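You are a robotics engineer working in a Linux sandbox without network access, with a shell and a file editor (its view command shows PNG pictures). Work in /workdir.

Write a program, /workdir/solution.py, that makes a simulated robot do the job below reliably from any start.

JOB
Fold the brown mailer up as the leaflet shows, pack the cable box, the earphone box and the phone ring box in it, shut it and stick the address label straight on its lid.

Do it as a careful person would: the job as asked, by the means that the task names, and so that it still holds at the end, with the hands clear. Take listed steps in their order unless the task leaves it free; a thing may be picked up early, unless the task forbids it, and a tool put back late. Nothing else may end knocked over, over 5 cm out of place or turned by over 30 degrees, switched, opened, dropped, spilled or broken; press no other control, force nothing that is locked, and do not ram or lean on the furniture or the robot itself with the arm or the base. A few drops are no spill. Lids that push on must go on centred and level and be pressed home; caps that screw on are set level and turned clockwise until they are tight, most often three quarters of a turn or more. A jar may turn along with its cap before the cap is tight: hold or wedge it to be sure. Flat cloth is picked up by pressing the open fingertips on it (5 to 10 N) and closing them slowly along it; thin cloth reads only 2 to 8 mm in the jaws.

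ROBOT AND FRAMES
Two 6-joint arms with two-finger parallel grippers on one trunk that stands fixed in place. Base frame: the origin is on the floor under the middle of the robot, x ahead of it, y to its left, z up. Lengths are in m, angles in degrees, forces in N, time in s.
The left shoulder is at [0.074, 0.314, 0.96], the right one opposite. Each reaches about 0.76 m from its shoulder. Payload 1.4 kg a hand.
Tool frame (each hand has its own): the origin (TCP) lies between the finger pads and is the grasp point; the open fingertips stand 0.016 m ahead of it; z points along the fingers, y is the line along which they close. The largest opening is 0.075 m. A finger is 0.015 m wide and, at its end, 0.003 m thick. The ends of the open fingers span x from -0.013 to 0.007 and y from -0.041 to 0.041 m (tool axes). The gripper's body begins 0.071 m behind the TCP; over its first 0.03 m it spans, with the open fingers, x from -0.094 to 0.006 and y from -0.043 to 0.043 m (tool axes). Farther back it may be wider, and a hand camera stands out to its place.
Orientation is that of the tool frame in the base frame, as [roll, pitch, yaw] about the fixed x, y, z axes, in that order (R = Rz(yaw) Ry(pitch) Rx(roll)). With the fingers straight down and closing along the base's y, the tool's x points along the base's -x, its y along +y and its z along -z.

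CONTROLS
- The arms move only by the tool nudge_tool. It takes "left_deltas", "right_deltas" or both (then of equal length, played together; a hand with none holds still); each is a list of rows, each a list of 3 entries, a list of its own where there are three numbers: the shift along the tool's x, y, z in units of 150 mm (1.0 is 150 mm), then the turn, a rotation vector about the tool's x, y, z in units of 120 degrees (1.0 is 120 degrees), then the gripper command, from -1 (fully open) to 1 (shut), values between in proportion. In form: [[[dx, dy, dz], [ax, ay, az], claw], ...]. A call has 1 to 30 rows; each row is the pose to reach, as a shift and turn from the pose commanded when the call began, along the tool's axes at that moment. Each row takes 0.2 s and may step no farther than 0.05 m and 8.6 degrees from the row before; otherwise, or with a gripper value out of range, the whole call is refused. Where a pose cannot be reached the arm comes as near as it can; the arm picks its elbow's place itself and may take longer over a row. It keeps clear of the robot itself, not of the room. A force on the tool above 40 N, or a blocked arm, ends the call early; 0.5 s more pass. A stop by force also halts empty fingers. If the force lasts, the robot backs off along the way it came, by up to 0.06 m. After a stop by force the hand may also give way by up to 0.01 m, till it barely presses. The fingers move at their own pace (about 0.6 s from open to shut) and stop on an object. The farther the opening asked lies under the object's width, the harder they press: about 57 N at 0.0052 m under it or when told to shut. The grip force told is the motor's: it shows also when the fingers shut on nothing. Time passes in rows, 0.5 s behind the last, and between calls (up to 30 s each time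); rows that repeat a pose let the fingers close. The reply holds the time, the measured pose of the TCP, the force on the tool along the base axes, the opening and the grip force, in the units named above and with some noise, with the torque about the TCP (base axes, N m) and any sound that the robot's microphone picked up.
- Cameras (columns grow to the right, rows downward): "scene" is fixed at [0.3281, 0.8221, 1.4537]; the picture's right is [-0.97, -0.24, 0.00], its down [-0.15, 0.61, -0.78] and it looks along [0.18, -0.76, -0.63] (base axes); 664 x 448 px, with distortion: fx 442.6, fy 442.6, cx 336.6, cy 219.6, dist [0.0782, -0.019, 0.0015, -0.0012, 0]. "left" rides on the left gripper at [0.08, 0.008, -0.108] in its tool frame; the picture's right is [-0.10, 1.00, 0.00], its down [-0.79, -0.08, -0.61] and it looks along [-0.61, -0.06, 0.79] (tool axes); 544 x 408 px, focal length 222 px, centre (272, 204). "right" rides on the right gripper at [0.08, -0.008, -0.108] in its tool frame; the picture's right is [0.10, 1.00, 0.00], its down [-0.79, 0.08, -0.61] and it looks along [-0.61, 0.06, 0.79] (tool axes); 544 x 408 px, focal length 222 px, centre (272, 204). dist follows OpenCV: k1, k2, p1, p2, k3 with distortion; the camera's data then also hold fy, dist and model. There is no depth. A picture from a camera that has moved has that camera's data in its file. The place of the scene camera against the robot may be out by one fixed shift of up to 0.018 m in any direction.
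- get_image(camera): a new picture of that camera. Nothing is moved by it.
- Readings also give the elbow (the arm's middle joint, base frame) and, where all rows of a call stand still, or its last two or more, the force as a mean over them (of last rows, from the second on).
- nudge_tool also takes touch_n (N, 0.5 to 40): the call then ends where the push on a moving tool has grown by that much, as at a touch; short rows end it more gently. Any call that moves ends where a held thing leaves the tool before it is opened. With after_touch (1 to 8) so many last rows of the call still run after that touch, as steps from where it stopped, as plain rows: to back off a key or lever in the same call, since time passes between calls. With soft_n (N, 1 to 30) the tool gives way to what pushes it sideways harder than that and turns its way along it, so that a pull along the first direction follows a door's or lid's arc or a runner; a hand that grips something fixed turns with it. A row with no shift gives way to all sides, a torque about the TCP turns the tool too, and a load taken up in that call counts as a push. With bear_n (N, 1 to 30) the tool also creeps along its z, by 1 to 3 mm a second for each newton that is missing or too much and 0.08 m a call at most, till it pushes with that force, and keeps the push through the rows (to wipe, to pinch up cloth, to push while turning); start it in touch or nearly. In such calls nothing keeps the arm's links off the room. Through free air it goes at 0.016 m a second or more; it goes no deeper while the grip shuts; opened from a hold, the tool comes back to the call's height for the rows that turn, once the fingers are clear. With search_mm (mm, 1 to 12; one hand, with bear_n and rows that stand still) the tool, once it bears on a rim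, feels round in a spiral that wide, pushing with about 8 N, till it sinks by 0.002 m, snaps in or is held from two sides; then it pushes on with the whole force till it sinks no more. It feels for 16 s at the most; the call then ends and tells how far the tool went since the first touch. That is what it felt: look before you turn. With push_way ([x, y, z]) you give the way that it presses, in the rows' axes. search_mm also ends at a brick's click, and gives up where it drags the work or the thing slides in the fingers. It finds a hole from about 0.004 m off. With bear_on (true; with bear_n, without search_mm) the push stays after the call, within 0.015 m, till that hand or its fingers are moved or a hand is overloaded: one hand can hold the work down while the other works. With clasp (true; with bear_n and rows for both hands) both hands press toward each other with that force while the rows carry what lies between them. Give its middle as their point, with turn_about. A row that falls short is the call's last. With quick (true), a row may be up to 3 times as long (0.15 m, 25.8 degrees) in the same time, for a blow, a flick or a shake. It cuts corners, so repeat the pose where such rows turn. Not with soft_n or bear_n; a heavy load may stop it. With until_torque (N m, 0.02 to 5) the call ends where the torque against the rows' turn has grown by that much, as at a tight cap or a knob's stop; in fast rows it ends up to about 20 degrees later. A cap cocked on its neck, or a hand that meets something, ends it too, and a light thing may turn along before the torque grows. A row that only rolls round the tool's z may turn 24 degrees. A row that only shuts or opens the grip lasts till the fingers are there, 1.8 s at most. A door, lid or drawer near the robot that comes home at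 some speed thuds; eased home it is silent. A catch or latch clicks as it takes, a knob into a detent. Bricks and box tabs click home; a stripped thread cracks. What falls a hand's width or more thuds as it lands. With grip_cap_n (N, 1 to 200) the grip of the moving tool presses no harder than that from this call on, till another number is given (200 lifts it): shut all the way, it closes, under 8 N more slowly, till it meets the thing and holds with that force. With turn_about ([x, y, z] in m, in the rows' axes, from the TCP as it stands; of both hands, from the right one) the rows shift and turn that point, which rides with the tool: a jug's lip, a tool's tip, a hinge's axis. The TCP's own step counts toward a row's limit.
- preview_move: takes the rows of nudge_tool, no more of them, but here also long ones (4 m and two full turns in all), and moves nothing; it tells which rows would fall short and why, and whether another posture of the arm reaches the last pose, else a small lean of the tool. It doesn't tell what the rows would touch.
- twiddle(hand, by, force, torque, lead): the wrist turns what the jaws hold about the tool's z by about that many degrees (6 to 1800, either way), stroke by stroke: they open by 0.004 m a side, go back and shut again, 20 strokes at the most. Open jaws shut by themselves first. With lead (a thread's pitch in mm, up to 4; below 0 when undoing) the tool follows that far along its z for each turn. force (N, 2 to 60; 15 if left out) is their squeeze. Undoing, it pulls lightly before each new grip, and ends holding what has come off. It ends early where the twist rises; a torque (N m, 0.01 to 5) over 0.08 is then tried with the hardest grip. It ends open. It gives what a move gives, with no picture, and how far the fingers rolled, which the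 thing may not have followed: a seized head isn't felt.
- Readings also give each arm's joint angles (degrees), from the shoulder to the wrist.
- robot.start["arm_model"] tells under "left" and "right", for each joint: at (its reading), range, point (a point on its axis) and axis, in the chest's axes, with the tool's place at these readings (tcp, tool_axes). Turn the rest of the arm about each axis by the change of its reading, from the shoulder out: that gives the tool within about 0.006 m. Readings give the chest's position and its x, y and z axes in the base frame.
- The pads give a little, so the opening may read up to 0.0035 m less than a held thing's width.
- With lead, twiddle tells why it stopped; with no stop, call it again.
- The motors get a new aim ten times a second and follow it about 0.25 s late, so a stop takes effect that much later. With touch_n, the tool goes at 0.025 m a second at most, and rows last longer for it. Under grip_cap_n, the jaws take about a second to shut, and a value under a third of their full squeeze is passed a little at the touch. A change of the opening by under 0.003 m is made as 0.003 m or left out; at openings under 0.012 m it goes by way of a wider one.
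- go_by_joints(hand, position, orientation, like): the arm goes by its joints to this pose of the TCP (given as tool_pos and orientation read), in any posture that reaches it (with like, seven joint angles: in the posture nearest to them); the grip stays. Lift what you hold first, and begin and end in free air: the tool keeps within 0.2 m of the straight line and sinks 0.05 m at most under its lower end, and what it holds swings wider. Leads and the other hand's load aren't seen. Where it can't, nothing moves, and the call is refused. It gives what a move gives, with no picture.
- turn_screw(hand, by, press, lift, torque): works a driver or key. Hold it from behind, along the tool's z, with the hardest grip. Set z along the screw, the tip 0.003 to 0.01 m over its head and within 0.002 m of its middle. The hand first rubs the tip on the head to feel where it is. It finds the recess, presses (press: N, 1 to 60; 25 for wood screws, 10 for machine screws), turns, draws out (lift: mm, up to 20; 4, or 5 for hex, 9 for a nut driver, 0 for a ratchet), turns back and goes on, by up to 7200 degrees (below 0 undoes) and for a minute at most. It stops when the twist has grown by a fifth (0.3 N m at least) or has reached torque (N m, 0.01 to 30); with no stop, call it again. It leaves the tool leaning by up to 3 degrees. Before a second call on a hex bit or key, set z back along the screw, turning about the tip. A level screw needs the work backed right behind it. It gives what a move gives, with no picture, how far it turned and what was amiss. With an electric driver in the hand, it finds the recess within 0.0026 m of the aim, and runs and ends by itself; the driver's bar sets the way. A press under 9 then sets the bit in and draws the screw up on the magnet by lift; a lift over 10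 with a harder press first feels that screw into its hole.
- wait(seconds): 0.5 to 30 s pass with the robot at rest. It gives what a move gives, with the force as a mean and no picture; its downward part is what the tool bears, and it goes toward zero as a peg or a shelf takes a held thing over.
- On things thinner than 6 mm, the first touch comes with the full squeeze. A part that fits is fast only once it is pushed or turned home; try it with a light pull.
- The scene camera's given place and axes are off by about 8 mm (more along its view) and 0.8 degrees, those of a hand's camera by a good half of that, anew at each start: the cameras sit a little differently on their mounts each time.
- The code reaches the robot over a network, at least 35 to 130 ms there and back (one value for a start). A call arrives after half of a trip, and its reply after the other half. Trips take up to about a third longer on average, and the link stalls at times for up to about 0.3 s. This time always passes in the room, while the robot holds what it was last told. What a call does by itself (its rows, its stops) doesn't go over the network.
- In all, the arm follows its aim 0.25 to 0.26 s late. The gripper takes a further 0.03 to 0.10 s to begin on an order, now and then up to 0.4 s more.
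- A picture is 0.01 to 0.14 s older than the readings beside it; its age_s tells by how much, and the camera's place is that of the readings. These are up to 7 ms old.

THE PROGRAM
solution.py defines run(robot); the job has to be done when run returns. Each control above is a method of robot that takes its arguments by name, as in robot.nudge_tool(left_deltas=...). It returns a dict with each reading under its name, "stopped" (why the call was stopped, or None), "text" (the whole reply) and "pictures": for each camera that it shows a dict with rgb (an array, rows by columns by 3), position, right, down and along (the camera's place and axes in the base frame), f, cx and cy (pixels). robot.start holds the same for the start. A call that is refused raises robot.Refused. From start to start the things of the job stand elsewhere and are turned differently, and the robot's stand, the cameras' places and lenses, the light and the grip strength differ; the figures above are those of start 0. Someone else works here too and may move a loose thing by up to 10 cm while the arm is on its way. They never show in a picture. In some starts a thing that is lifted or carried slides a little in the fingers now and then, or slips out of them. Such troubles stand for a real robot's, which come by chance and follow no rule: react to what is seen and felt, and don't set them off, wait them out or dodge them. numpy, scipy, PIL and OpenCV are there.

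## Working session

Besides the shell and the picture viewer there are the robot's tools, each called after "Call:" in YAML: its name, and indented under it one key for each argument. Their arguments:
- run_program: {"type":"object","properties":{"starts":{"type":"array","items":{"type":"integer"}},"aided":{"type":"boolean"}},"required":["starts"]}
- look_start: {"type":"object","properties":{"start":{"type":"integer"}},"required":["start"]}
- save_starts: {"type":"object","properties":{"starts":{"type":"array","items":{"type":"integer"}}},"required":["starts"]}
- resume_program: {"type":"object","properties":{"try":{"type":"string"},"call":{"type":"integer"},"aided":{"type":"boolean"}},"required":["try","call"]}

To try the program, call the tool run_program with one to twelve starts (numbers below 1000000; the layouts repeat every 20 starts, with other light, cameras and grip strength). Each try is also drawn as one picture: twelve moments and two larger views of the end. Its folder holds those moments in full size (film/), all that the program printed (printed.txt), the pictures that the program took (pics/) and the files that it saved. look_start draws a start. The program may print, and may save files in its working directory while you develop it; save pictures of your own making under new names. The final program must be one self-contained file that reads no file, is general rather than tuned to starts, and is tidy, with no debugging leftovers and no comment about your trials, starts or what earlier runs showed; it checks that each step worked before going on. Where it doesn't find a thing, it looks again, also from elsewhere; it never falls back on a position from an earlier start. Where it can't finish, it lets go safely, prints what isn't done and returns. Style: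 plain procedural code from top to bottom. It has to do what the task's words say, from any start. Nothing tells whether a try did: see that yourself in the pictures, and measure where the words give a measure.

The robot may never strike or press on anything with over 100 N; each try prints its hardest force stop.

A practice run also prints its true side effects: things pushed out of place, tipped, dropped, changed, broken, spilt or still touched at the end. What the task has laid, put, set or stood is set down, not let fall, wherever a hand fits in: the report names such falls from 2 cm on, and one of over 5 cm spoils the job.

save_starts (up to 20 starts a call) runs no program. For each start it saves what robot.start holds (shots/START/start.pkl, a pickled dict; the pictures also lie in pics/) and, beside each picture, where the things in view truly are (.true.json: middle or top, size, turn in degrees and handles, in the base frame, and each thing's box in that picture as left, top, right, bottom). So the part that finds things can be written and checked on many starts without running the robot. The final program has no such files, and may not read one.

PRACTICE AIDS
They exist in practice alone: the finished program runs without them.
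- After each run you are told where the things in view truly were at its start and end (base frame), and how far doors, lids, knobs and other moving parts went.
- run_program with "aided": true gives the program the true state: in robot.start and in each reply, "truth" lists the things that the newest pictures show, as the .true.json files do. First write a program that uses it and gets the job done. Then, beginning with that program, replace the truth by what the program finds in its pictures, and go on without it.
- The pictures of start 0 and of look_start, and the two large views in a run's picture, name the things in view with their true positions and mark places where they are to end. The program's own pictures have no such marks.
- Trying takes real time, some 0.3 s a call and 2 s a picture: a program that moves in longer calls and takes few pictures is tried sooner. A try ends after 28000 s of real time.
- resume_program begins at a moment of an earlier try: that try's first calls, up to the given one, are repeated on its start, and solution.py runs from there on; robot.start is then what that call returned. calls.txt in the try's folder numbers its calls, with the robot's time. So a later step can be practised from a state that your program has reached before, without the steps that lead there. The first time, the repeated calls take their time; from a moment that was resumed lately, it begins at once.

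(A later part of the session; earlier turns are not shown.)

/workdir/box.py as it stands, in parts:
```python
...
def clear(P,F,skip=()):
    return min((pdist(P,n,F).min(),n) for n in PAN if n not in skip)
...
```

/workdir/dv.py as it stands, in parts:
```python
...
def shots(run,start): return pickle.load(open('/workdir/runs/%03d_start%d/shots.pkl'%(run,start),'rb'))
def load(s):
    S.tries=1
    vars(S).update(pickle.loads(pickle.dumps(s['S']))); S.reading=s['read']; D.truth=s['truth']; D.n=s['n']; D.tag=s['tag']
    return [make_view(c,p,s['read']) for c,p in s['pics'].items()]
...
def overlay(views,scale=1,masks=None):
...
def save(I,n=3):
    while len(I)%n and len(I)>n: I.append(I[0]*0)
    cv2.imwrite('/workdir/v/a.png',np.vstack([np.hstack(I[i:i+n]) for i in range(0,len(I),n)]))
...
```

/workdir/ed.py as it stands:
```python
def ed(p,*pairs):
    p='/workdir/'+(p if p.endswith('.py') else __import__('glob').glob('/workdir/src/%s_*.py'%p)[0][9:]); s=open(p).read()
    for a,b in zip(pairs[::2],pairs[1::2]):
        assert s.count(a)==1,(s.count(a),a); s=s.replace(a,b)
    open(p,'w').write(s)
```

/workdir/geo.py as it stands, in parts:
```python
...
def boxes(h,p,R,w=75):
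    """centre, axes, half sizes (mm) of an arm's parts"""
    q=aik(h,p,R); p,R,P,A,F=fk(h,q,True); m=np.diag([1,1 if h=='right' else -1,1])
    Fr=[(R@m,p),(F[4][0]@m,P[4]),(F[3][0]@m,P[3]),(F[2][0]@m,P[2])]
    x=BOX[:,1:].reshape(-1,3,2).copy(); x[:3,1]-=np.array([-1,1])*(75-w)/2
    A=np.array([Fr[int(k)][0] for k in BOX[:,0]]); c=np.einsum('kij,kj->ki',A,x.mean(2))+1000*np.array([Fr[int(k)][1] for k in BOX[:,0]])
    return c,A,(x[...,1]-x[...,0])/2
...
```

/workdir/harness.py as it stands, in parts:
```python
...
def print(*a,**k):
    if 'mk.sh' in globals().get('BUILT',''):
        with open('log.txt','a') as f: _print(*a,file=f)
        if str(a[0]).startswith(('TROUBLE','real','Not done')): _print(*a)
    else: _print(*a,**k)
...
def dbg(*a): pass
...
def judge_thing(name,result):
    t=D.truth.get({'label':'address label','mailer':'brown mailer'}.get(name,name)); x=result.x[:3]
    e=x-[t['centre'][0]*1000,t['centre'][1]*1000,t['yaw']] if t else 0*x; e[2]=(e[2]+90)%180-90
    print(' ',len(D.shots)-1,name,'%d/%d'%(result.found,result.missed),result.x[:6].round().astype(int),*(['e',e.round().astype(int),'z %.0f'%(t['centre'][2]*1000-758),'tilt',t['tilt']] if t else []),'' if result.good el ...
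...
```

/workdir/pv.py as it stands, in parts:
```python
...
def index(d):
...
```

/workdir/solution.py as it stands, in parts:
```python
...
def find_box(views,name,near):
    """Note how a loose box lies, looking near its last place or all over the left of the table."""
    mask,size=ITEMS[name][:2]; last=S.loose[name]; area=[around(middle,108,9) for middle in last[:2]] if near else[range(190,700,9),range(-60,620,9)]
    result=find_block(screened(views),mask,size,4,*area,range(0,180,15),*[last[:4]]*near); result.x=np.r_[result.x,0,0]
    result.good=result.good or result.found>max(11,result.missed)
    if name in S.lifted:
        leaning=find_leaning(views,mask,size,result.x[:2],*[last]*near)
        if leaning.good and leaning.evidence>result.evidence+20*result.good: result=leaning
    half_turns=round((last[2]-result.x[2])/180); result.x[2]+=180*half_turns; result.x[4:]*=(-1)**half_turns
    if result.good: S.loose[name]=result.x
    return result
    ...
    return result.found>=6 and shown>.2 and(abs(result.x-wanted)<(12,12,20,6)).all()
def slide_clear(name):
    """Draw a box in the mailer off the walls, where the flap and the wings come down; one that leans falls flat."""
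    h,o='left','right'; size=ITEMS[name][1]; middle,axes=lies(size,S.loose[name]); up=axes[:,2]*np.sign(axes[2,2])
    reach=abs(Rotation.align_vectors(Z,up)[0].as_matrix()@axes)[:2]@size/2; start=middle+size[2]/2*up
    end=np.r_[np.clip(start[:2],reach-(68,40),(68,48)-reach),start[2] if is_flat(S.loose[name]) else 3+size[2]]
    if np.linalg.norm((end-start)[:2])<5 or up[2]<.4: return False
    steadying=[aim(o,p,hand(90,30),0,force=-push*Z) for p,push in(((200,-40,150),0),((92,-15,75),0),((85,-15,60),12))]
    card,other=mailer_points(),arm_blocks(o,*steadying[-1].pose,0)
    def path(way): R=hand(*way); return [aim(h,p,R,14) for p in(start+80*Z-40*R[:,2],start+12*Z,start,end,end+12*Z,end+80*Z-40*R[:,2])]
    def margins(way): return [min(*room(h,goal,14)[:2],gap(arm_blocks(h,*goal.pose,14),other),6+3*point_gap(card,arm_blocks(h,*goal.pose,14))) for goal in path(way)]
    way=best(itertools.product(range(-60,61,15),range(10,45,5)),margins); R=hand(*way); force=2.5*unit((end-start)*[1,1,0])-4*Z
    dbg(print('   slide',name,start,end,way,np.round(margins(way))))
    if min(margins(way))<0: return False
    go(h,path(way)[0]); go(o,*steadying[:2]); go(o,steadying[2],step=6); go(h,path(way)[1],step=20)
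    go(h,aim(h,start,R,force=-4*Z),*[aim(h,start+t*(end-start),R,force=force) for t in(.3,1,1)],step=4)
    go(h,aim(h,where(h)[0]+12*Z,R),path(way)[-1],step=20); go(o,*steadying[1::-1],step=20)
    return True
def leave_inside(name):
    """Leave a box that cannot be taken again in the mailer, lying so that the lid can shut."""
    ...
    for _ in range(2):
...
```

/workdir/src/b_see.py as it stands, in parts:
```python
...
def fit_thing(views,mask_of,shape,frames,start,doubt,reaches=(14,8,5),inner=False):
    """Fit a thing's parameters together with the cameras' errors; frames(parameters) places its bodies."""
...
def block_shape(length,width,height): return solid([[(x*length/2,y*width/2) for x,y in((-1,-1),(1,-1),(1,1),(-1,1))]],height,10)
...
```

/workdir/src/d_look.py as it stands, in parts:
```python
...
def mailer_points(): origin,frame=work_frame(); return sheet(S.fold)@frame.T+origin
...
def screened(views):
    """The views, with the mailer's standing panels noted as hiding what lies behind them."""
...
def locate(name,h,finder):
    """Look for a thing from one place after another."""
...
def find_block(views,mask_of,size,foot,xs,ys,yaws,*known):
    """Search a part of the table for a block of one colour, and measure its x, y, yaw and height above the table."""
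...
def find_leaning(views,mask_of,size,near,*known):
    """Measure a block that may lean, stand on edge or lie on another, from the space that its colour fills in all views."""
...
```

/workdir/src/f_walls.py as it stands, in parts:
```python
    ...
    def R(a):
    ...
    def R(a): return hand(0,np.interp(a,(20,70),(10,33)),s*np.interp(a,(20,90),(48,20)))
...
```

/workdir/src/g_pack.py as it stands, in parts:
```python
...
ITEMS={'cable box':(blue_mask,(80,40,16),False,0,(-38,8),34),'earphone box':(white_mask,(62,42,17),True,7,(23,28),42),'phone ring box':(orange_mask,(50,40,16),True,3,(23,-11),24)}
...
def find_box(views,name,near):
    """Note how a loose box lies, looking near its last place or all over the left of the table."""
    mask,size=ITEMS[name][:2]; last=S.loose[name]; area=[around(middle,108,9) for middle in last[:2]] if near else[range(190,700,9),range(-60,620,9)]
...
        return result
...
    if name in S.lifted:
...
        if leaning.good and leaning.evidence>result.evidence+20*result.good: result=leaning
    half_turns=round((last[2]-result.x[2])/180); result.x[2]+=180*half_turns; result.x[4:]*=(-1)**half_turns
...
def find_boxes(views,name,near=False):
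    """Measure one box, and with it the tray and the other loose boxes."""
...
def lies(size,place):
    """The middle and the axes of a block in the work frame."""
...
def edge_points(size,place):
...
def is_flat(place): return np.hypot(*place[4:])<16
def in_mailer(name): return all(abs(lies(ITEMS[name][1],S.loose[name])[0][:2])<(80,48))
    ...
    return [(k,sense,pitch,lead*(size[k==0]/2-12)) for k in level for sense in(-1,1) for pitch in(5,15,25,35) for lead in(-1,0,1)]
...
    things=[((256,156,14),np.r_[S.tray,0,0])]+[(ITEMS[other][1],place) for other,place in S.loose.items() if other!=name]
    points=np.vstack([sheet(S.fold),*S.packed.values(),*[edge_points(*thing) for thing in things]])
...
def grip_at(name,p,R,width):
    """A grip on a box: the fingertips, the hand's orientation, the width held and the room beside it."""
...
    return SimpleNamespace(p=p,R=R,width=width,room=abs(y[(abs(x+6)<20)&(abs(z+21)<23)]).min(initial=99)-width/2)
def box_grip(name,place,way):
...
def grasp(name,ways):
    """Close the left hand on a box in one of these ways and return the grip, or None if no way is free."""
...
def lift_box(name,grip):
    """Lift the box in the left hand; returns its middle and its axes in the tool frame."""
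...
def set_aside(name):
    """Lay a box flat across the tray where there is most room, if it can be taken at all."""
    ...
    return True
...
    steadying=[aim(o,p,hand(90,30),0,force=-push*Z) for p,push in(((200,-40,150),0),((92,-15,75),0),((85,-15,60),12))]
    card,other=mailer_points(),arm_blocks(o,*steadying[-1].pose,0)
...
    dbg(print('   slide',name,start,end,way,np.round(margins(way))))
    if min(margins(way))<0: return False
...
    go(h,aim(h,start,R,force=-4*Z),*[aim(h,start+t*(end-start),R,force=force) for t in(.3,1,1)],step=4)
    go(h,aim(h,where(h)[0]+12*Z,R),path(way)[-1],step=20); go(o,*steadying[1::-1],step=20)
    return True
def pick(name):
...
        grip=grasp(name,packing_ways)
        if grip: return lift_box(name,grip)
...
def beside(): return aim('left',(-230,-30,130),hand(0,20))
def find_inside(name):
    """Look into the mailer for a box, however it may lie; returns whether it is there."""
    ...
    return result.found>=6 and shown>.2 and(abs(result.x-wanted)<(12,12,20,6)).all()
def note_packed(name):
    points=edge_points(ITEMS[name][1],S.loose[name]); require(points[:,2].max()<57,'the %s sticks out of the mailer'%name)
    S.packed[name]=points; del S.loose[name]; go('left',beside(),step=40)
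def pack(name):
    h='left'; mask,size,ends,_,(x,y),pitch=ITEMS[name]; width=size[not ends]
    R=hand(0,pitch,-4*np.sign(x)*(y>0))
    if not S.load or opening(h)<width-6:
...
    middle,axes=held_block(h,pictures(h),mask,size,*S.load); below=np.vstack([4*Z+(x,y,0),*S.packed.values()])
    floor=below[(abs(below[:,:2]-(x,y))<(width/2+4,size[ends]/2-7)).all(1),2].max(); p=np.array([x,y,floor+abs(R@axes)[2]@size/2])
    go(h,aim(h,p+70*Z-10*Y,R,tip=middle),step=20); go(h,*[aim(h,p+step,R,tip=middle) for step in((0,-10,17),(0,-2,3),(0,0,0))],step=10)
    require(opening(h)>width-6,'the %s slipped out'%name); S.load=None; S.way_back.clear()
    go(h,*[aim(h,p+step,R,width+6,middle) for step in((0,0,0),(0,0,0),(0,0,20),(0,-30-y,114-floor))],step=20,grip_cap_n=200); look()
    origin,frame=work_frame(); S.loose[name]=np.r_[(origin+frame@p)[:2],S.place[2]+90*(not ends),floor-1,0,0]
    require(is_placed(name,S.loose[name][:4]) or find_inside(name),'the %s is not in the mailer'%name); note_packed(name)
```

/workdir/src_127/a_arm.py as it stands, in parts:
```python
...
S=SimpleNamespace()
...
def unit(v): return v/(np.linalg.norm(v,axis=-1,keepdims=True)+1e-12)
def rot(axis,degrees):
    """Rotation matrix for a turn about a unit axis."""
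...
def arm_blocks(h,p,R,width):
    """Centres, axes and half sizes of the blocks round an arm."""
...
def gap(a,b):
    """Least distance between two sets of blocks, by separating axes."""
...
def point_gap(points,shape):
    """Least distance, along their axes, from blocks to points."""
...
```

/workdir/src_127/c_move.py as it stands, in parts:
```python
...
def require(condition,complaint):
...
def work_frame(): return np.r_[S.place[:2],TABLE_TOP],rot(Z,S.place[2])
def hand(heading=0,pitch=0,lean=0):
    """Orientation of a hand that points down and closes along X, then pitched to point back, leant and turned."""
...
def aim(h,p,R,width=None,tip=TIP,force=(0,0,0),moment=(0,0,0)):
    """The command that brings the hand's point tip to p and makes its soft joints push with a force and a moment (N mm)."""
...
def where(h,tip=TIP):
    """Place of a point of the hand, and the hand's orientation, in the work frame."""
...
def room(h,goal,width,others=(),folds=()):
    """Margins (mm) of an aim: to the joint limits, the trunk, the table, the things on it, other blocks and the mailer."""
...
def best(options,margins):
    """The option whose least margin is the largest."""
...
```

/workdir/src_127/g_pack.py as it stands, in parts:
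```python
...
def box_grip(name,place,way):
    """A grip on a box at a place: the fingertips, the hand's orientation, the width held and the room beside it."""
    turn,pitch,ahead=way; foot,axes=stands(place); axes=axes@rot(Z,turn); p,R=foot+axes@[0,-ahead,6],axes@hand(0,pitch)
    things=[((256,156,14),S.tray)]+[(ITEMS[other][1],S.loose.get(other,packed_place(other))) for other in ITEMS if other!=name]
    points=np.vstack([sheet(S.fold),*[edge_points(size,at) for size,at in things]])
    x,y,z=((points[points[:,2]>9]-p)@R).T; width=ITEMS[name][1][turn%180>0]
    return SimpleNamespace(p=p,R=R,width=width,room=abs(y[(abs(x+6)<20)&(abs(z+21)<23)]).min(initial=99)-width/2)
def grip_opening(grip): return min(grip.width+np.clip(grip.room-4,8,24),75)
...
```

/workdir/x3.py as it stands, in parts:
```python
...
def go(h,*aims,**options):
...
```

```bash
cd /workdir; python3 - <<'E'
from ed import ed
s=open('src/g_pack.py').read()
a,b=s.index('def slide_clear('),s.index('def note_packed(')
s=s[:a]+s[b:]
a,b=s.index('def pick('),s.index('def beside(')
s=s[:a]+'''def slide_wanted(name,middle,axes):
    """The shift that takes a box away from what is near it or, in the mailer, from where the flap and the wings come down."""
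    size=ITEMS[name][1]; reach=abs(Rotation.align_vectors(Z*np.sign(axes[2,2]),axes[:,2])[0].as_matrix()@axes)[:2]@size/2
    if in_mailer(name): return np.r_[np.clip(middle[:2],reach-(68,40),(68,48)-reach)-middle[:2],0]
    apart=(edge_points(size,S.loose[name])[:,None]-surroundings(name))[...,:2]; outward=work_frame()[1][0]
    def clearance(by): return min(np.linalg.norm(apart+by[:2],axis=2).min(),S.loose[name][0]+outward@by-220)
    return max((30*rot(Z,heading)@X for heading in range(0,360,30)),key=clearance)
def slide_box(name):
    """Draw a box along under two fingertips, if that is needed and can be done; one that leans falls flat."""
    h,o='left','right'; size=ITEMS[name][1]; middle,axes=lies(size,S.loose[name]); by=slide_wanted(name,middle,axes)
    if np.linalg.norm(by)<5 or abs(axes[2,2])<.4: return False
    start=middle+size[2]/2*np.sign(axes[2,2])*axes[:,2]; end=start+by+(3+size[2]-start[2])*(not is_flat(S.loose[name]))*Z
    steadying=[aim(o,p,hand(90,30),0,force=-push*Z) for p,push in(((200,-40,150),0),((92,-15,75),0),((85,-15,60),12))]
    card,other=mailer_points(),arm_blocks(o,*steadying[-1].pose,0)
    def path(way): R=hand(*way); return [aim(h,p,R,14) for p in(start+90*Z-40*R[:,2],start+12*Z,start,end,end+12*Z,end+90*Z-40*R[:,2])]
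    def margins(way): return [min(*room(h,goal,14)[:3],gap(arm_blocks(h,*goal.pose,14),other),6+3*point_gap(card,arm_blocks(h,*goal.pose,14))) for goal in path(way)]
    way=best(itertools.product(range(0,360,20),range(10,45,6)),margins); R=hand(*way); force=2.5*unit(by)-4*Z; steadying*=in_mailer(name)
    dbg(print('   slide',name,start,end,way,np.round(margins(way))))
    if min(margins(way))<0: return False
    go(h,path(way)[0]); go(o,*steadying[:2]); go(o,*steadying[2:],step=6); go(h,path(way)[1],step=20)
    go(h,aim(h,start,R,force=-4*Z),*[aim(h,start+t*(end-start),R,force=force) for t in(.3,1,1)],step=4)
    go(h,aim(h,where(h)[0]+12*Z,R),path(way)[-1],step=20); go(o,*steadying[1::-1],step=20)
    return True
def pick(name):
    """Find and lift a box, making room for the fingers first if need be; returns how it is held, or None if it cannot be taken."""
    for last in(False,False,False,True):
        if not(name in S.lifted and find_inside(name)): locate(name,'left',lambda views:find_boxes(views,name))
        grip=grasp(name,packing_ways)
        if grip: return lift_box(name,grip)
        neighbours=[other for other,place in S.loose.items() if other not in{name,*S.lifted} and np.linalg.norm((place-S.loose[name])[:2])<75]
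        if last or not(any(set_aside(box) for box in(name,*neighbours)) or slide_box(name)): return None
'''+s[b:]
open('src/g_pack.py','w').write(s)
ed('g',"""        S.load=None; S.way_back.clear()
        if not(name in S.lifted and find_inside(name)): locate(name,h,lambda views:find_boxes(views,name))
        S.load=pick(name)
        if not S.load: return leave_inside(name)
""","""        S.load=None; S.way_back.clear(); S.load=pick(name)
        if not S.load: require(in_mailer(name),'the %s does not lie free'%name); return note_packed(name)
""",
'''def grip_at(name,p,R,width):
    """A grip on a box: the fingertips, the hand's orientation, the width held and the room beside it."""
''','''def surroundings(name):
    """Points on the mailer, the tray's rim and the other boxes."""
''',
"""    x,y,z=((points[points[:,2]>9]-p)@R).T
""",'''    return points[points[:,2]>9]
def grip_at(name,p,R,width):
    """A grip on a box: the fingertips, the hand's orientation, the width held and the room beside it."""
    x,y,z=((surroundings(name)-p)@R).T
''',
"""    result=find_block(screened(views),mask,size,4,*area,range(0,180,15),*[last[:4]]*near); result.x=np.r_[result.x,0,0]
    result.good=result.good or result.found>max(11,result.missed)
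    if name in S.lifted:
        leaning=find_leaning(views,mask,size,result.x[:2],*[last]*near)
""","""    def flat(*known):
        result=find_block(screened(views),mask,size,4,*area,range(0,180,15),*known,*[last[:4]]*near)
        result.x,result.good=np.r_[result.x,0,0],result.good or result.found>max(11,result.missed)
        return result
    result=flat()
    if name in S.lifted:
        leaning=find_leaning(views,mask,size,result.x[:2],*[last]*near); result=flat(np.r_[leaning.x[:3],1])
""")
E
cat > k27.py <<'E'
from dv import *
sh=shots(133,209); name='cable box'
for i,s in enumerate(sh[:20]):
    if s['tag'].startswith('locate'):
        views=load(s); t=time.time(); r=find_box(views,name,False); print(i,[v.camera for v in views],'%.1f s'%(time.time()-t),'ev %.0f'%r.evidence,end=' '); judge_thing(name,r)
        mask,size=ITEMS[name][:2]
        for foot in(0,1,4):
            f=fit_thing(views,mask,block_shape(*size),standing,np.r_[400,52,-16,foot],[8,8,10,1.5],(22,14,10,6,4)); print(foot,f.x,f.found,f.missed,f.evidence)
        save(overlay(views,1.4),2)
E
python3 k27.py
```

```text
0 ['left', 'scene'] 0.4 s ev 98   -1 cable box 45/0 [390 190   4   5   0   0] e [-4 -2 -1] z 4 tilt 0 
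0 [400.  52. -16.   0.] 0 37 -46.796993760059635
1 [400.  52. -16.   1.] 0 37 -47.0969939507945
4 [400.  52. -16.   4.] 0 37 -47.0969939507945
8 ['left', 'scene'] 1.8 s ev 80   -1 cable box 39/0 [397  50 -13  16  15  12] e [-12  -5   3] z 0 tilt 0 
0 [403.4  52.  -15.1  -0.4] 28 2 48.84825114805942
1 [403.   51.8 -15.1   0.6] 28 2 48.426589105257555
4 [401.9  51.4 -15.    3.5] 28 0 49.504819915495965
19 ['left', 'scene'] 1.7 s ev 80   -1 cable box 39/0 [397  49 -13  16  15  11] e [-12  -6   3] z 0 tilt 0 
0 [403.4  51.2 -15.3  -0.2] 29 2 50.03983402572239
1 [403.   51.1 -15.3   0.8] 29 2 50.06085691006534
4 [402.   50.7 -15.1   3.6] 29 0 50.67038093073281
```

View /workdir/v/a.png

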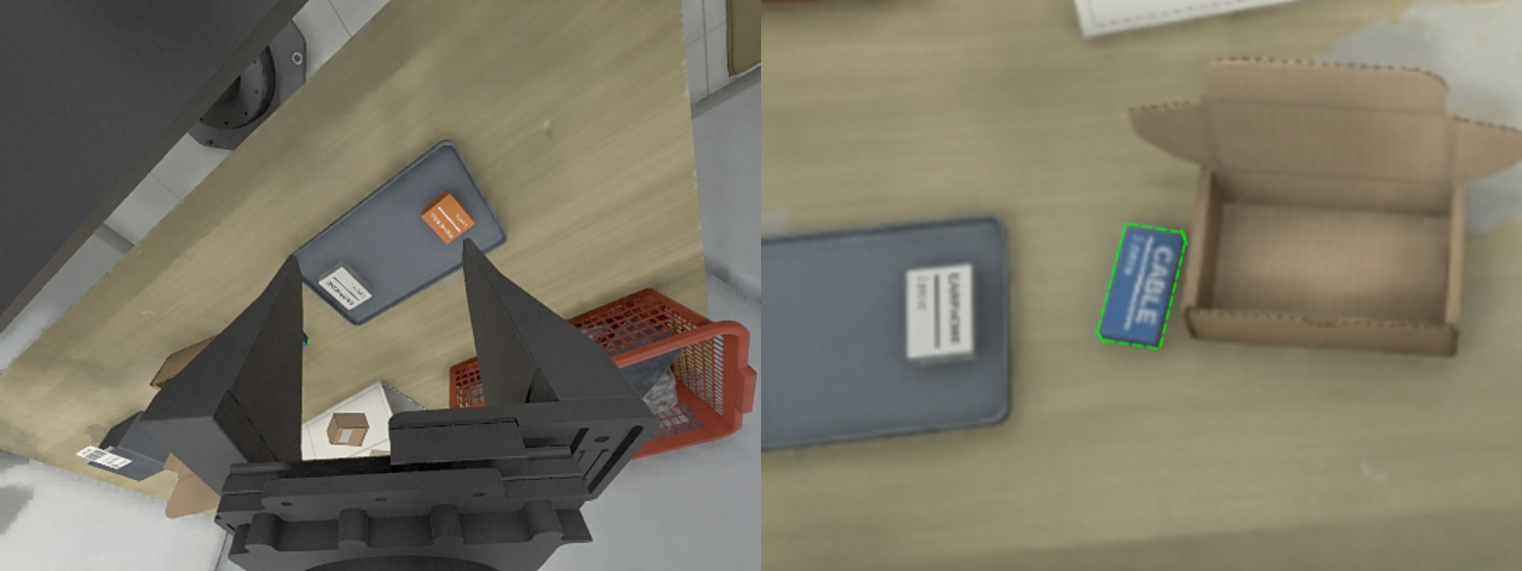

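```bash
cd /workdir; ls; wc -l src/*; cat src/g_pack.py
```

```text
__pycache__
bound.pkl
box.py
build.py
c1.py
c2.py
c3.py
c4.py
c5.py
cal.py
cal_10.json
cal_7.json
chk.py
d1.py
d2.py
d3.py
d4.py
d5.py
d6.py
dev.py
dr.sh
dry.py
ds.py
dv.py
e1.py
e2.py
e3.py
e4.py
e5.py
e6.py
e7.py
ed.py
err.pkl
f1.py
f2.py
f3.py
f4.py
f5.py
f6.py
f7.py
final.py
fit0.py
g1.py
g2.py
g3.py
g4.py
g5.py
geo.py
geo0.py
h1.py
h2.py
h3.py
harness.py
k1.py
k10.py
k11.py
k12.py
k13.py
k14.py
k15.py
k16.py
k16a.log
k17.py
k18.py
k19.py
k2.py
k20.py
k21.py
k22.py
k23.py
k24.py
k25.py
k26.py
k27.py
k28.py
k3.py
k4.py
k5.py
k6.py
k7.py
k8.py
k9.py
kin.py
last.py
lay.py
lib.py
m1.py
m10.pkl
m2.py
m3.py
mk.sh
mkst.py
mont.py
mx.sh
new.pkl
obst.pkl
old.pkl
p1.py
pics
pv.py
r1.txt
r2.txt
rect.py
reh.py
rr.sh
runs
shots
sm.sh
snap
solution.py
solution_dev.py
sph.npy
src
src_093
src_101
src_103
src_112
src_113
src_123
src_127
st
start0
steps.py
steps_old.py
t.py
t1.py
t2.py
t3.pkl
t3.py
t4.pkl
t4.py
t5.pkl
t5.py
t6.py
t7.py
t8.py
tex.npy
v
x0.py
x1.py
x2.py
x3.py
  139 src/a_arm.py
  228 src/b_see.py
  116 src/c_move.py
   98 src/d_look.py
   45 src/e_hold.py
  241 src/f_walls.py
  184 src/g_pack.py
  142 src/h_lid.py
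   54 src/i_run.py
 1247 total
"## Packing"
"# Each box: its colour, its size, whether it is taken by its ends, how far ahead of the fingers its middle is, its place in the mailer and the hand's pitch there."
ITEMS={'cable box':(blue_mask,(80,40,16),False,0,(-38,8),34),'earphone box':(white_mask,(62,42,17),True,7,(23,28),42),'phone ring box':(orange_mask,(50,40,16),True,3,(23,-11),24)}
def ready_box():
    """Stand the box where it can be packed, far enough from the tray for the hand to work there."""
    def hardest(): return [('left',aim('left',(23,y,8),hand(0,pitch),width)) for y,pitch,width in((-14,28,56),(12,42,68))]+[('left',wall_grip('left',50,back)) for back in(0,75)]
    centres,axes,halves=S.obstacles['tray']; S.loose=dict.fromkeys(ITEMS,np.r_[S.tray,0,0]); S.packed={}
    shift_box(clear_place((385,400),range(-80,80,10),(-90,-100,-110),{},hardest,(centres,axes,halves+[70,70,250])))
def find_box(views,name,near):
    """Note how a loose box lies, looking near its last place or all over the left of the table."""
    mask,size=ITEMS[name][:2]; last=S.loose[name]; area=[around(middle,108,9) for middle in last[:2]] if near else[range(190,700,9),range(-60,620,9)]
    def flat(*known):
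        result=find_block(screened(views),mask,size,4,*area,range(0,180,15),*known,*[last[:4]]*near)
        result.x,result.good=np.r_[result.x,0,0],result.good or result.found>max(11,result.missed)
        return result
    result=flat()
    if name in S.lifted:
        leaning=find_leaning(views,mask,size,result.x[:2],*[last]*near); result=flat(np.r_[leaning.x[:3],1])
        if leaning.good and leaning.evidence>result.evidence+20*result.good: result=leaning
    half_turns=round((last[2]-result.x[2])/180); result.x[2]+=180*half_turns; result.x[4:]*=(-1)**half_turns
    if result.good: S.loose[name]=result.x
    return result
def find_boxes(views,name,near=False):
    """Measure one box, and with it the tray and the other loose boxes."""
    tray=find_tray(views); results={other:find_box(views,other,near) for other in S.loose}
    if tray.good: S.tray=tray.x
    return results[name]
def lies(size,place):
    """The middle and the axes of a block in the work frame."""
    (turn,),(foot,)=tilted(size,place); origin,frame=work_frame()
    return (foot+size[2]/2*turn[:,2]-origin)@frame,frame.T@turn
def edge_points(size,place):
    middle,axes=lies(size,place)
    return (block_shape(*size).pieces[:,0]-size[2]/2*Z)@axes.T+middle
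def is_flat(place): return np.hypot(*place[4:])<16
def in_mailer(name): return all(abs(lies(ITEMS[name][1],S.loose[name])[0][:2])<(80,48))
def packing_ways(name,place):
    """The grips, as (axis, its sense, pitch, lead of the box's middle), with which a box goes into its place."""
    _,_,ends,ahead,_,wanted=ITEMS[name]
    return [(1-ends,sense,pitch,ahead) for sense in(-1,1) for pitch in range(wanted-20,38,5) if is_flat(place)]
def all_ways(name,place):
    size=ITEMS[name][1]; level=[k for k,rise in enumerate(lies(size,place)[1][2]) if size[k]<70 and abs(rise)<.55]
    return [(k,sense,pitch,lead*(size[k==0]/2-12)) for k in level for sense in(-1,1) for pitch in(5,15,25,35) for lead in(-1,0,1)]
def surroundings(name):
    """Points on the mailer, the tray's rim and the other boxes."""
    things=[((256,156,14),np.r_[S.tray,0,0])]+[(ITEMS[other][1],place) for other,place in S.loose.items() if other!=name]
    points=np.vstack([sheet(S.fold),*S.packed.values(),*[edge_points(*thing) for thing in things]])
    return points[points[:,2]>9]
def grip_at(name,p,R,width):
    """A grip on a box: the fingertips, the hand's orientation, the width held and the room beside it."""
    x,y,z=((surroundings(name)-p)@R).T
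    return SimpleNamespace(p=p,R=R,width=width,room=abs(y[(abs(x+6)<20)&(abs(z+21)<23)]).min(initial=99)-width/2)
def box_grip(name,place,way):
    k,sense,pitch,ahead=way; size=ITEMS[name][1]; middle,axes=lies(size,place)
    across,along=sense*axes[:,k],axes[:,int(k==0)]; back=unit(np.cross(Z,across))
    R=np.c_[across,back,np.cross(across,back)]@hand(0,pitch)
    return grip_at(name,middle-ahead*np.sign(along@(back+Z/4))*along-2*Z,R,size[k])
def grip_opening(grip): return min(grip.width+np.clip(grip.room-4,8,24),75)
def grip_margins(grip):
    h='left'; width=grip_opening(grip); card=mailer_points(); back=50*grip.R[:,2]
    aims=[aim(h,grip.p+up,grip.R) for up in(0*Z,30*Z-back,90*Z-back)]
    free=[min(*(margin+extra for margin,extra in zip(room(h,goal,width),(0,15,0))),point_gap(card,arm_blocks(h,*goal.pose,width))) for goal in aims]
    return free+[8*(grip.room-13)]
def free_way(name,place,ways):
    """The best of these grips on a box at a place, and its least margin."""
    def margins(way): return grip_margins(box_grip(name,place,way))+[70-2*abs(way[2]-ITEMS[name][5])-2*max(abs(way[3])-7,0)]
    options=ways(name,place)
    if not options: return None,-99
    way=best(options,margins)
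    try: return way,min(margins(way))
    except Trouble: return None,-99
def grasp(name,ways):
    """Close the left hand on a box in one of these ways and return the grip, or None if no way is free."""
    h='left'
    for _ in range(4):
        way,margin=free_way(name,S.loose[name],ways)
        dbg(print('   way',name,way,'margin %.0f'%margin,way and 'room %.0f'%box_grip(name,S.loose[name],way).room))
        if margin<0: return None
        planned=box_grip(name,S.loose[name],way); high=aim(h,planned.p+30*Z-50*planned.R[:,2],planned.R,grip_opening(planned))
        go(h,offset(high,40*Z),high,step=40); go(h,aim(h,planned.p+30*Z,planned.R),step=20)
        if not in_mailer(name):
            result=find_boxes(pictures(h,'scene'),name,True)
            dbg(judge_thing(name,result))
            require(result.good,'the %s was not seen from close by'%name); adopt(result)
        grip=box_grip(name,S.loose[name],way); p,R=grip.p,grip.R
        if np.linalg.norm(p-planned.p)<10 and angle_between(R,planned.R)<10 and grip.room>10 and way in ways(name,S.loose[name]): break
        go(h,high,offset(high,40*Z))
    else: raise Trouble('the %s does not lie still'%name)
    trim=settle(h,p+20*Z,R,grip_opening(grip))*[1,1,0]; go(h,aim(h,p+trim,R),step=8); go(h,*[aim(h,p+trim,R,0)]*2,grip_cap_n=12)
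    require(-5<opening(h)-grip.width<1.5,'the %s is not between the fingers'%name)
    return grip
def lift_box(name,grip):
    """Lift the box in the left hand; returns its middle and its axes in the tool frame."""
    h='left'; (tool,R),(middle,axes)=where(h,0*Z),lies(ITEMS[name][1],S.loose[name])
    way=[aim(h,grip.p+up,grip.R) for up in(0*Z,65*Z,80*Z-40*grip.R[:,2])]
    S.lifted.add(name); S.way_back[h]=way[::-1]; go(h,*way[1:],step=25); require(opening(h)>grip.width-6,'the %s slipped out'%name)
    return (middle-tool)@R*[1,0,1],R.T@axes
def set_aside(name):
    """Lay a box flat across the tray where there is most room, if it can be taken at all."""
    h='left'; size=ITEMS[name][1]; grip=grasp(name,all_ways)
    if not grip: return False
    middle,held=lift_box(name,grip); places=[np.r_[S.tray+[*along*rot(Z,S.tray[2])[:2,0],90,5],0,0] for along in range(-84,85,12)]
    apart=[min([np.linalg.norm((place-at)[:2])-48 for other,at in S.loose.items() if other!=name]+[free_way(name,place,packing_ways)[1]]) for place in places]
    turns=[(tilt,rot(axis,tilt)@np.diag([a,b,a*b])@held.T) for axis in(X,Y) for tilt in(-50,-25,0,25,50) for a in(-1,1) for b in(-1,1) if tilt or axis is X]
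    def laying(k,turn):
        centre,axes=lies(size,places[k]); R=axes@turn
        return grip_at(name,centre+(abs(R@held)[2]@size-size[2])/2*Z+R@(TIP-middle),R,grip.width)
    def margins(option):
        k,(tilt,turn)=option; goal=laying(k,turn)
        return grip_margins(goal)+[apart[k],135-angle_between(grip.R,goal.R),60-abs(tilt)]
    option=best([(k,(tilt,turn)) for k in range(len(places)) for tilt,turn in turns if turn[2,2]<-.6],margins)
    k,(_,turn)=option; goal=laying(k,turn); p,R=goal.p,goal.R
    dbg(print('   set aside',name,places[k],option[1][0],np.round(margins(option))))
    go(h,*[beside()]*in_mailer(name),aim(h,p+80*Z-40*R[:,2],R),aim(h,p+25*Z,R),step=30); go(h,aim(h,p,R),step=8)
    require(opening(h)>grip.width-6,'the %s slipped out'%name); S.loose[name]=places[k]; S.way_back.clear()
    go(h,*[aim(h,p+up,R,min(grip.width+10,75)) for up in(0*Z,0*Z,10*Z-25*R[:,2],80*Z-40*R[:,2])],step=20,grip_cap_n=200)
    return True
def slide_wanted(name,middle,axes):
    """The shift that takes a box away from what is near it or, in the mailer, from where the flap and the wings come down."""
    size=ITEMS[name][1]; reach=abs(Rotation.align_vectors(Z*np.sign(axes[2,2]),axes[:,2])[0].as_matrix()@axes)[:2]@size/2
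    if in_mailer(name): return np.r_[np.clip(middle[:2],reach-(68,40),(68,48)-reach)-middle[:2],0]
    apart=(edge_points(size,S.loose[name])[:,None]-surroundings(name))[...,:2]; outward=work_frame()[1][0]
    def clearance(by): return min(np.linalg.norm(apart+by[:2],axis=2).min(),S.loose[name][0]+outward@by-220)
    return max((30*rot(Z,heading)@X for heading in range(0,360,30)),key=clearance)
def slide_box(name):
    """Draw a box along under two fingertips, if that is needed and can be done; one that leans falls flat."""
    h,o='left','right'; size=ITEMS[name][1]; middle,axes=lies(size,S.loose[name]); by=slide_wanted(name,middle,axes)
    if np.linalg.norm(by)<5 or abs(axes[2,2])<.4: return False
    start=middle+size[2]/2*np.sign(axes[2,2])*axes[:,2]; end=start+by+(3+size[2]-start[2])*(not is_flat(S.loose[name]))*Z
    steadying=[aim(o,p,hand(90,30),0,force=-push*Z) for p,push in(((200,-40,150),0),((92,-15,75),0),((85,-15,60),12))]
    card,other=mailer_points(),arm_blocks(o,*steadying[-1].pose,0)
    def path(way): R=hand(*way); return [aim(h,p,R,14) for p in(start+90*Z-40*R[:,2],start+12*Z,start,end,end+12*Z,end+90*Z-40*R[:,2])]
    def margins(way): return [min(*room(h,goal,14)[:3],gap(arm_blocks(h,*goal.pose,14),other),6+3*point_gap(card,arm_blocks(h,*goal.pose,14))) for goal in path(way)]
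    way=best(itertools.product(range(0,360,20),range(10,45,6)),margins); R=hand(*way); force=2.5*unit(by)-4*Z; steadying*=in_mailer(name)
    dbg(print('   slide',name,start,end,way,np.round(margins(way))))
    if min(margins(way))<0: return False
    go(h,path(way)[0]); go(o,*steadying[:2]); go(o,*steadying[2:],step=6); go(h,path(way)[1],step=20)
    go(h,aim(h,start,R,force=-4*Z),*[aim(h,start+t*(end-start),R,force=force) for t in(.3,1,1)],step=4)
    go(h,aim(h,where(h)[0]+12*Z,R),path(way)[-1],step=20); go(o,*steadying[1::-1],step=20)
    return True
def pick(name):
    """Find and lift a box, making room for the fingers first if need be; returns how it is held, or None if it cannot be taken."""
    for last in(False,False,False,True):
        if not(name in S.lifted and find_inside(name)): locate(name,'left',lambda views:find_boxes(views,name))
        grip=grasp(name,packing_ways)
        if grip: return lift_box(name,grip)
        neighbours=[other for other,place in S.loose.items() if other not in{name,*S.lifted} and np.linalg.norm((place-S.loose[name])[:2])<75]
        if last or not(any(set_aside(box) for box in(name,*neighbours)) or slide_box(name)): return None
def beside(): return aim('left',(-230,-30,130),hand(0,20))
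def find_inside(name):
    """Look into the mailer for a box, however it may lie; returns whether it is there."""
    go('left',beside(),step=40); way=[aim('right',p,hand(90),75) for p in((200,-40,150),(65,-22,125))]
    go('right',*way,step=35); look(); views=pictures('right','scene'); go('right',way[0],step=35); park('right')
    go('left',aim('left',(0,-15,125),hand(0,20),75),step=40); look(); S.loose[name]=np.r_[S.place,3,0,0]
    result=find_box(views+pictures('left'),name,True)
    dbg(judge_thing(name,result))
    if result.good and in_mailer(name): return True
    go('left',beside(),step=40)
    return False
def is_placed(name,wanted):
    """Whether a box is seen where it was put in the mailer."""
    mask,size=ITEMS[name][:2]; views=screened(pictures('left','scene'))
    result=fit_thing(views,mask,block_shape(*size),standing,wanted,[5,5,6,1],(18,10,6))
    dbg(judge_thing(name,result))
    (turn,),(foot,)=standing(result.x); top=patch(*size,7)@turn.T+foot
    shown=max((sample(mask(view),project(view.picture,camera_pose(view),top))>0).mean() for view in views)
    return result.found>=6 and shown>.2 and(abs(result.x-wanted)<(12,12,20,6)).all()
def note_packed(name):
    points=edge_points(ITEMS[name][1],S.loose[name]); require(points[:,2].max()<57,'the %s sticks out of the mailer'%name)
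    S.packed[name]=points; del S.loose[name]; go('left',beside(),step=40)
def pack(name):
    h='left'; mask,size,ends,_,(x,y),pitch=ITEMS[name]; width=size[not ends]
    R=hand(0,pitch,-4*np.sign(x)*(y>0))
    if not S.load or opening(h)<width-6:
        S.load=None; S.way_back.clear(); S.load=pick(name)
        if not S.load: require(in_mailer(name),'the %s does not lie free'%name); return note_packed(name)
    go(h,*[beside()]*(not in_mailer(name)),aim(h,(x,-2,125),hand(0,max(pitch,34))),step=40); require(opening(h)>width-6,'the %s slipped out'%name); look()
    middle,axes=held_block(h,pictures(h),mask,size,*S.load); below=np.vstack([4*Z+(x,y,0),*S.packed.values()])
    floor=below[(abs(below[:,:2]-(x,y))<(width/2+4,size[ends]/2-7)).all(1),2].max(); p=np.array([x,y,floor+abs(R@axes)[2]@size/2])
    go(h,aim(h,p+70*Z-10*Y,R,tip=middle),step=20); go(h,*[aim(h,p+step,R,tip=middle) for step in((0,-10,17),(0,-2,3),(0,0,0))],step=10)
    require(opening(h)>width-6,'the %s slipped out'%name); S.load=None; S.way_back.clear()
    go(h,*[aim(h,p+step,R,width+6,middle) for step in((0,0,0),(0,0,0),(0,0,20),(0,-30-y,114-floor))],step=20,grip_cap_n=200); look()
    origin,frame=work_frame(); S.loose[name]=np.r_[(origin+frame@p)[:2],S.place[2]+90*(not ends),floor-1,0,0]
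    require(is_placed(name,S.loose[name][:4]) or find_inside(name),'the %s is not in the mailer'%name); note_packed(name)
```

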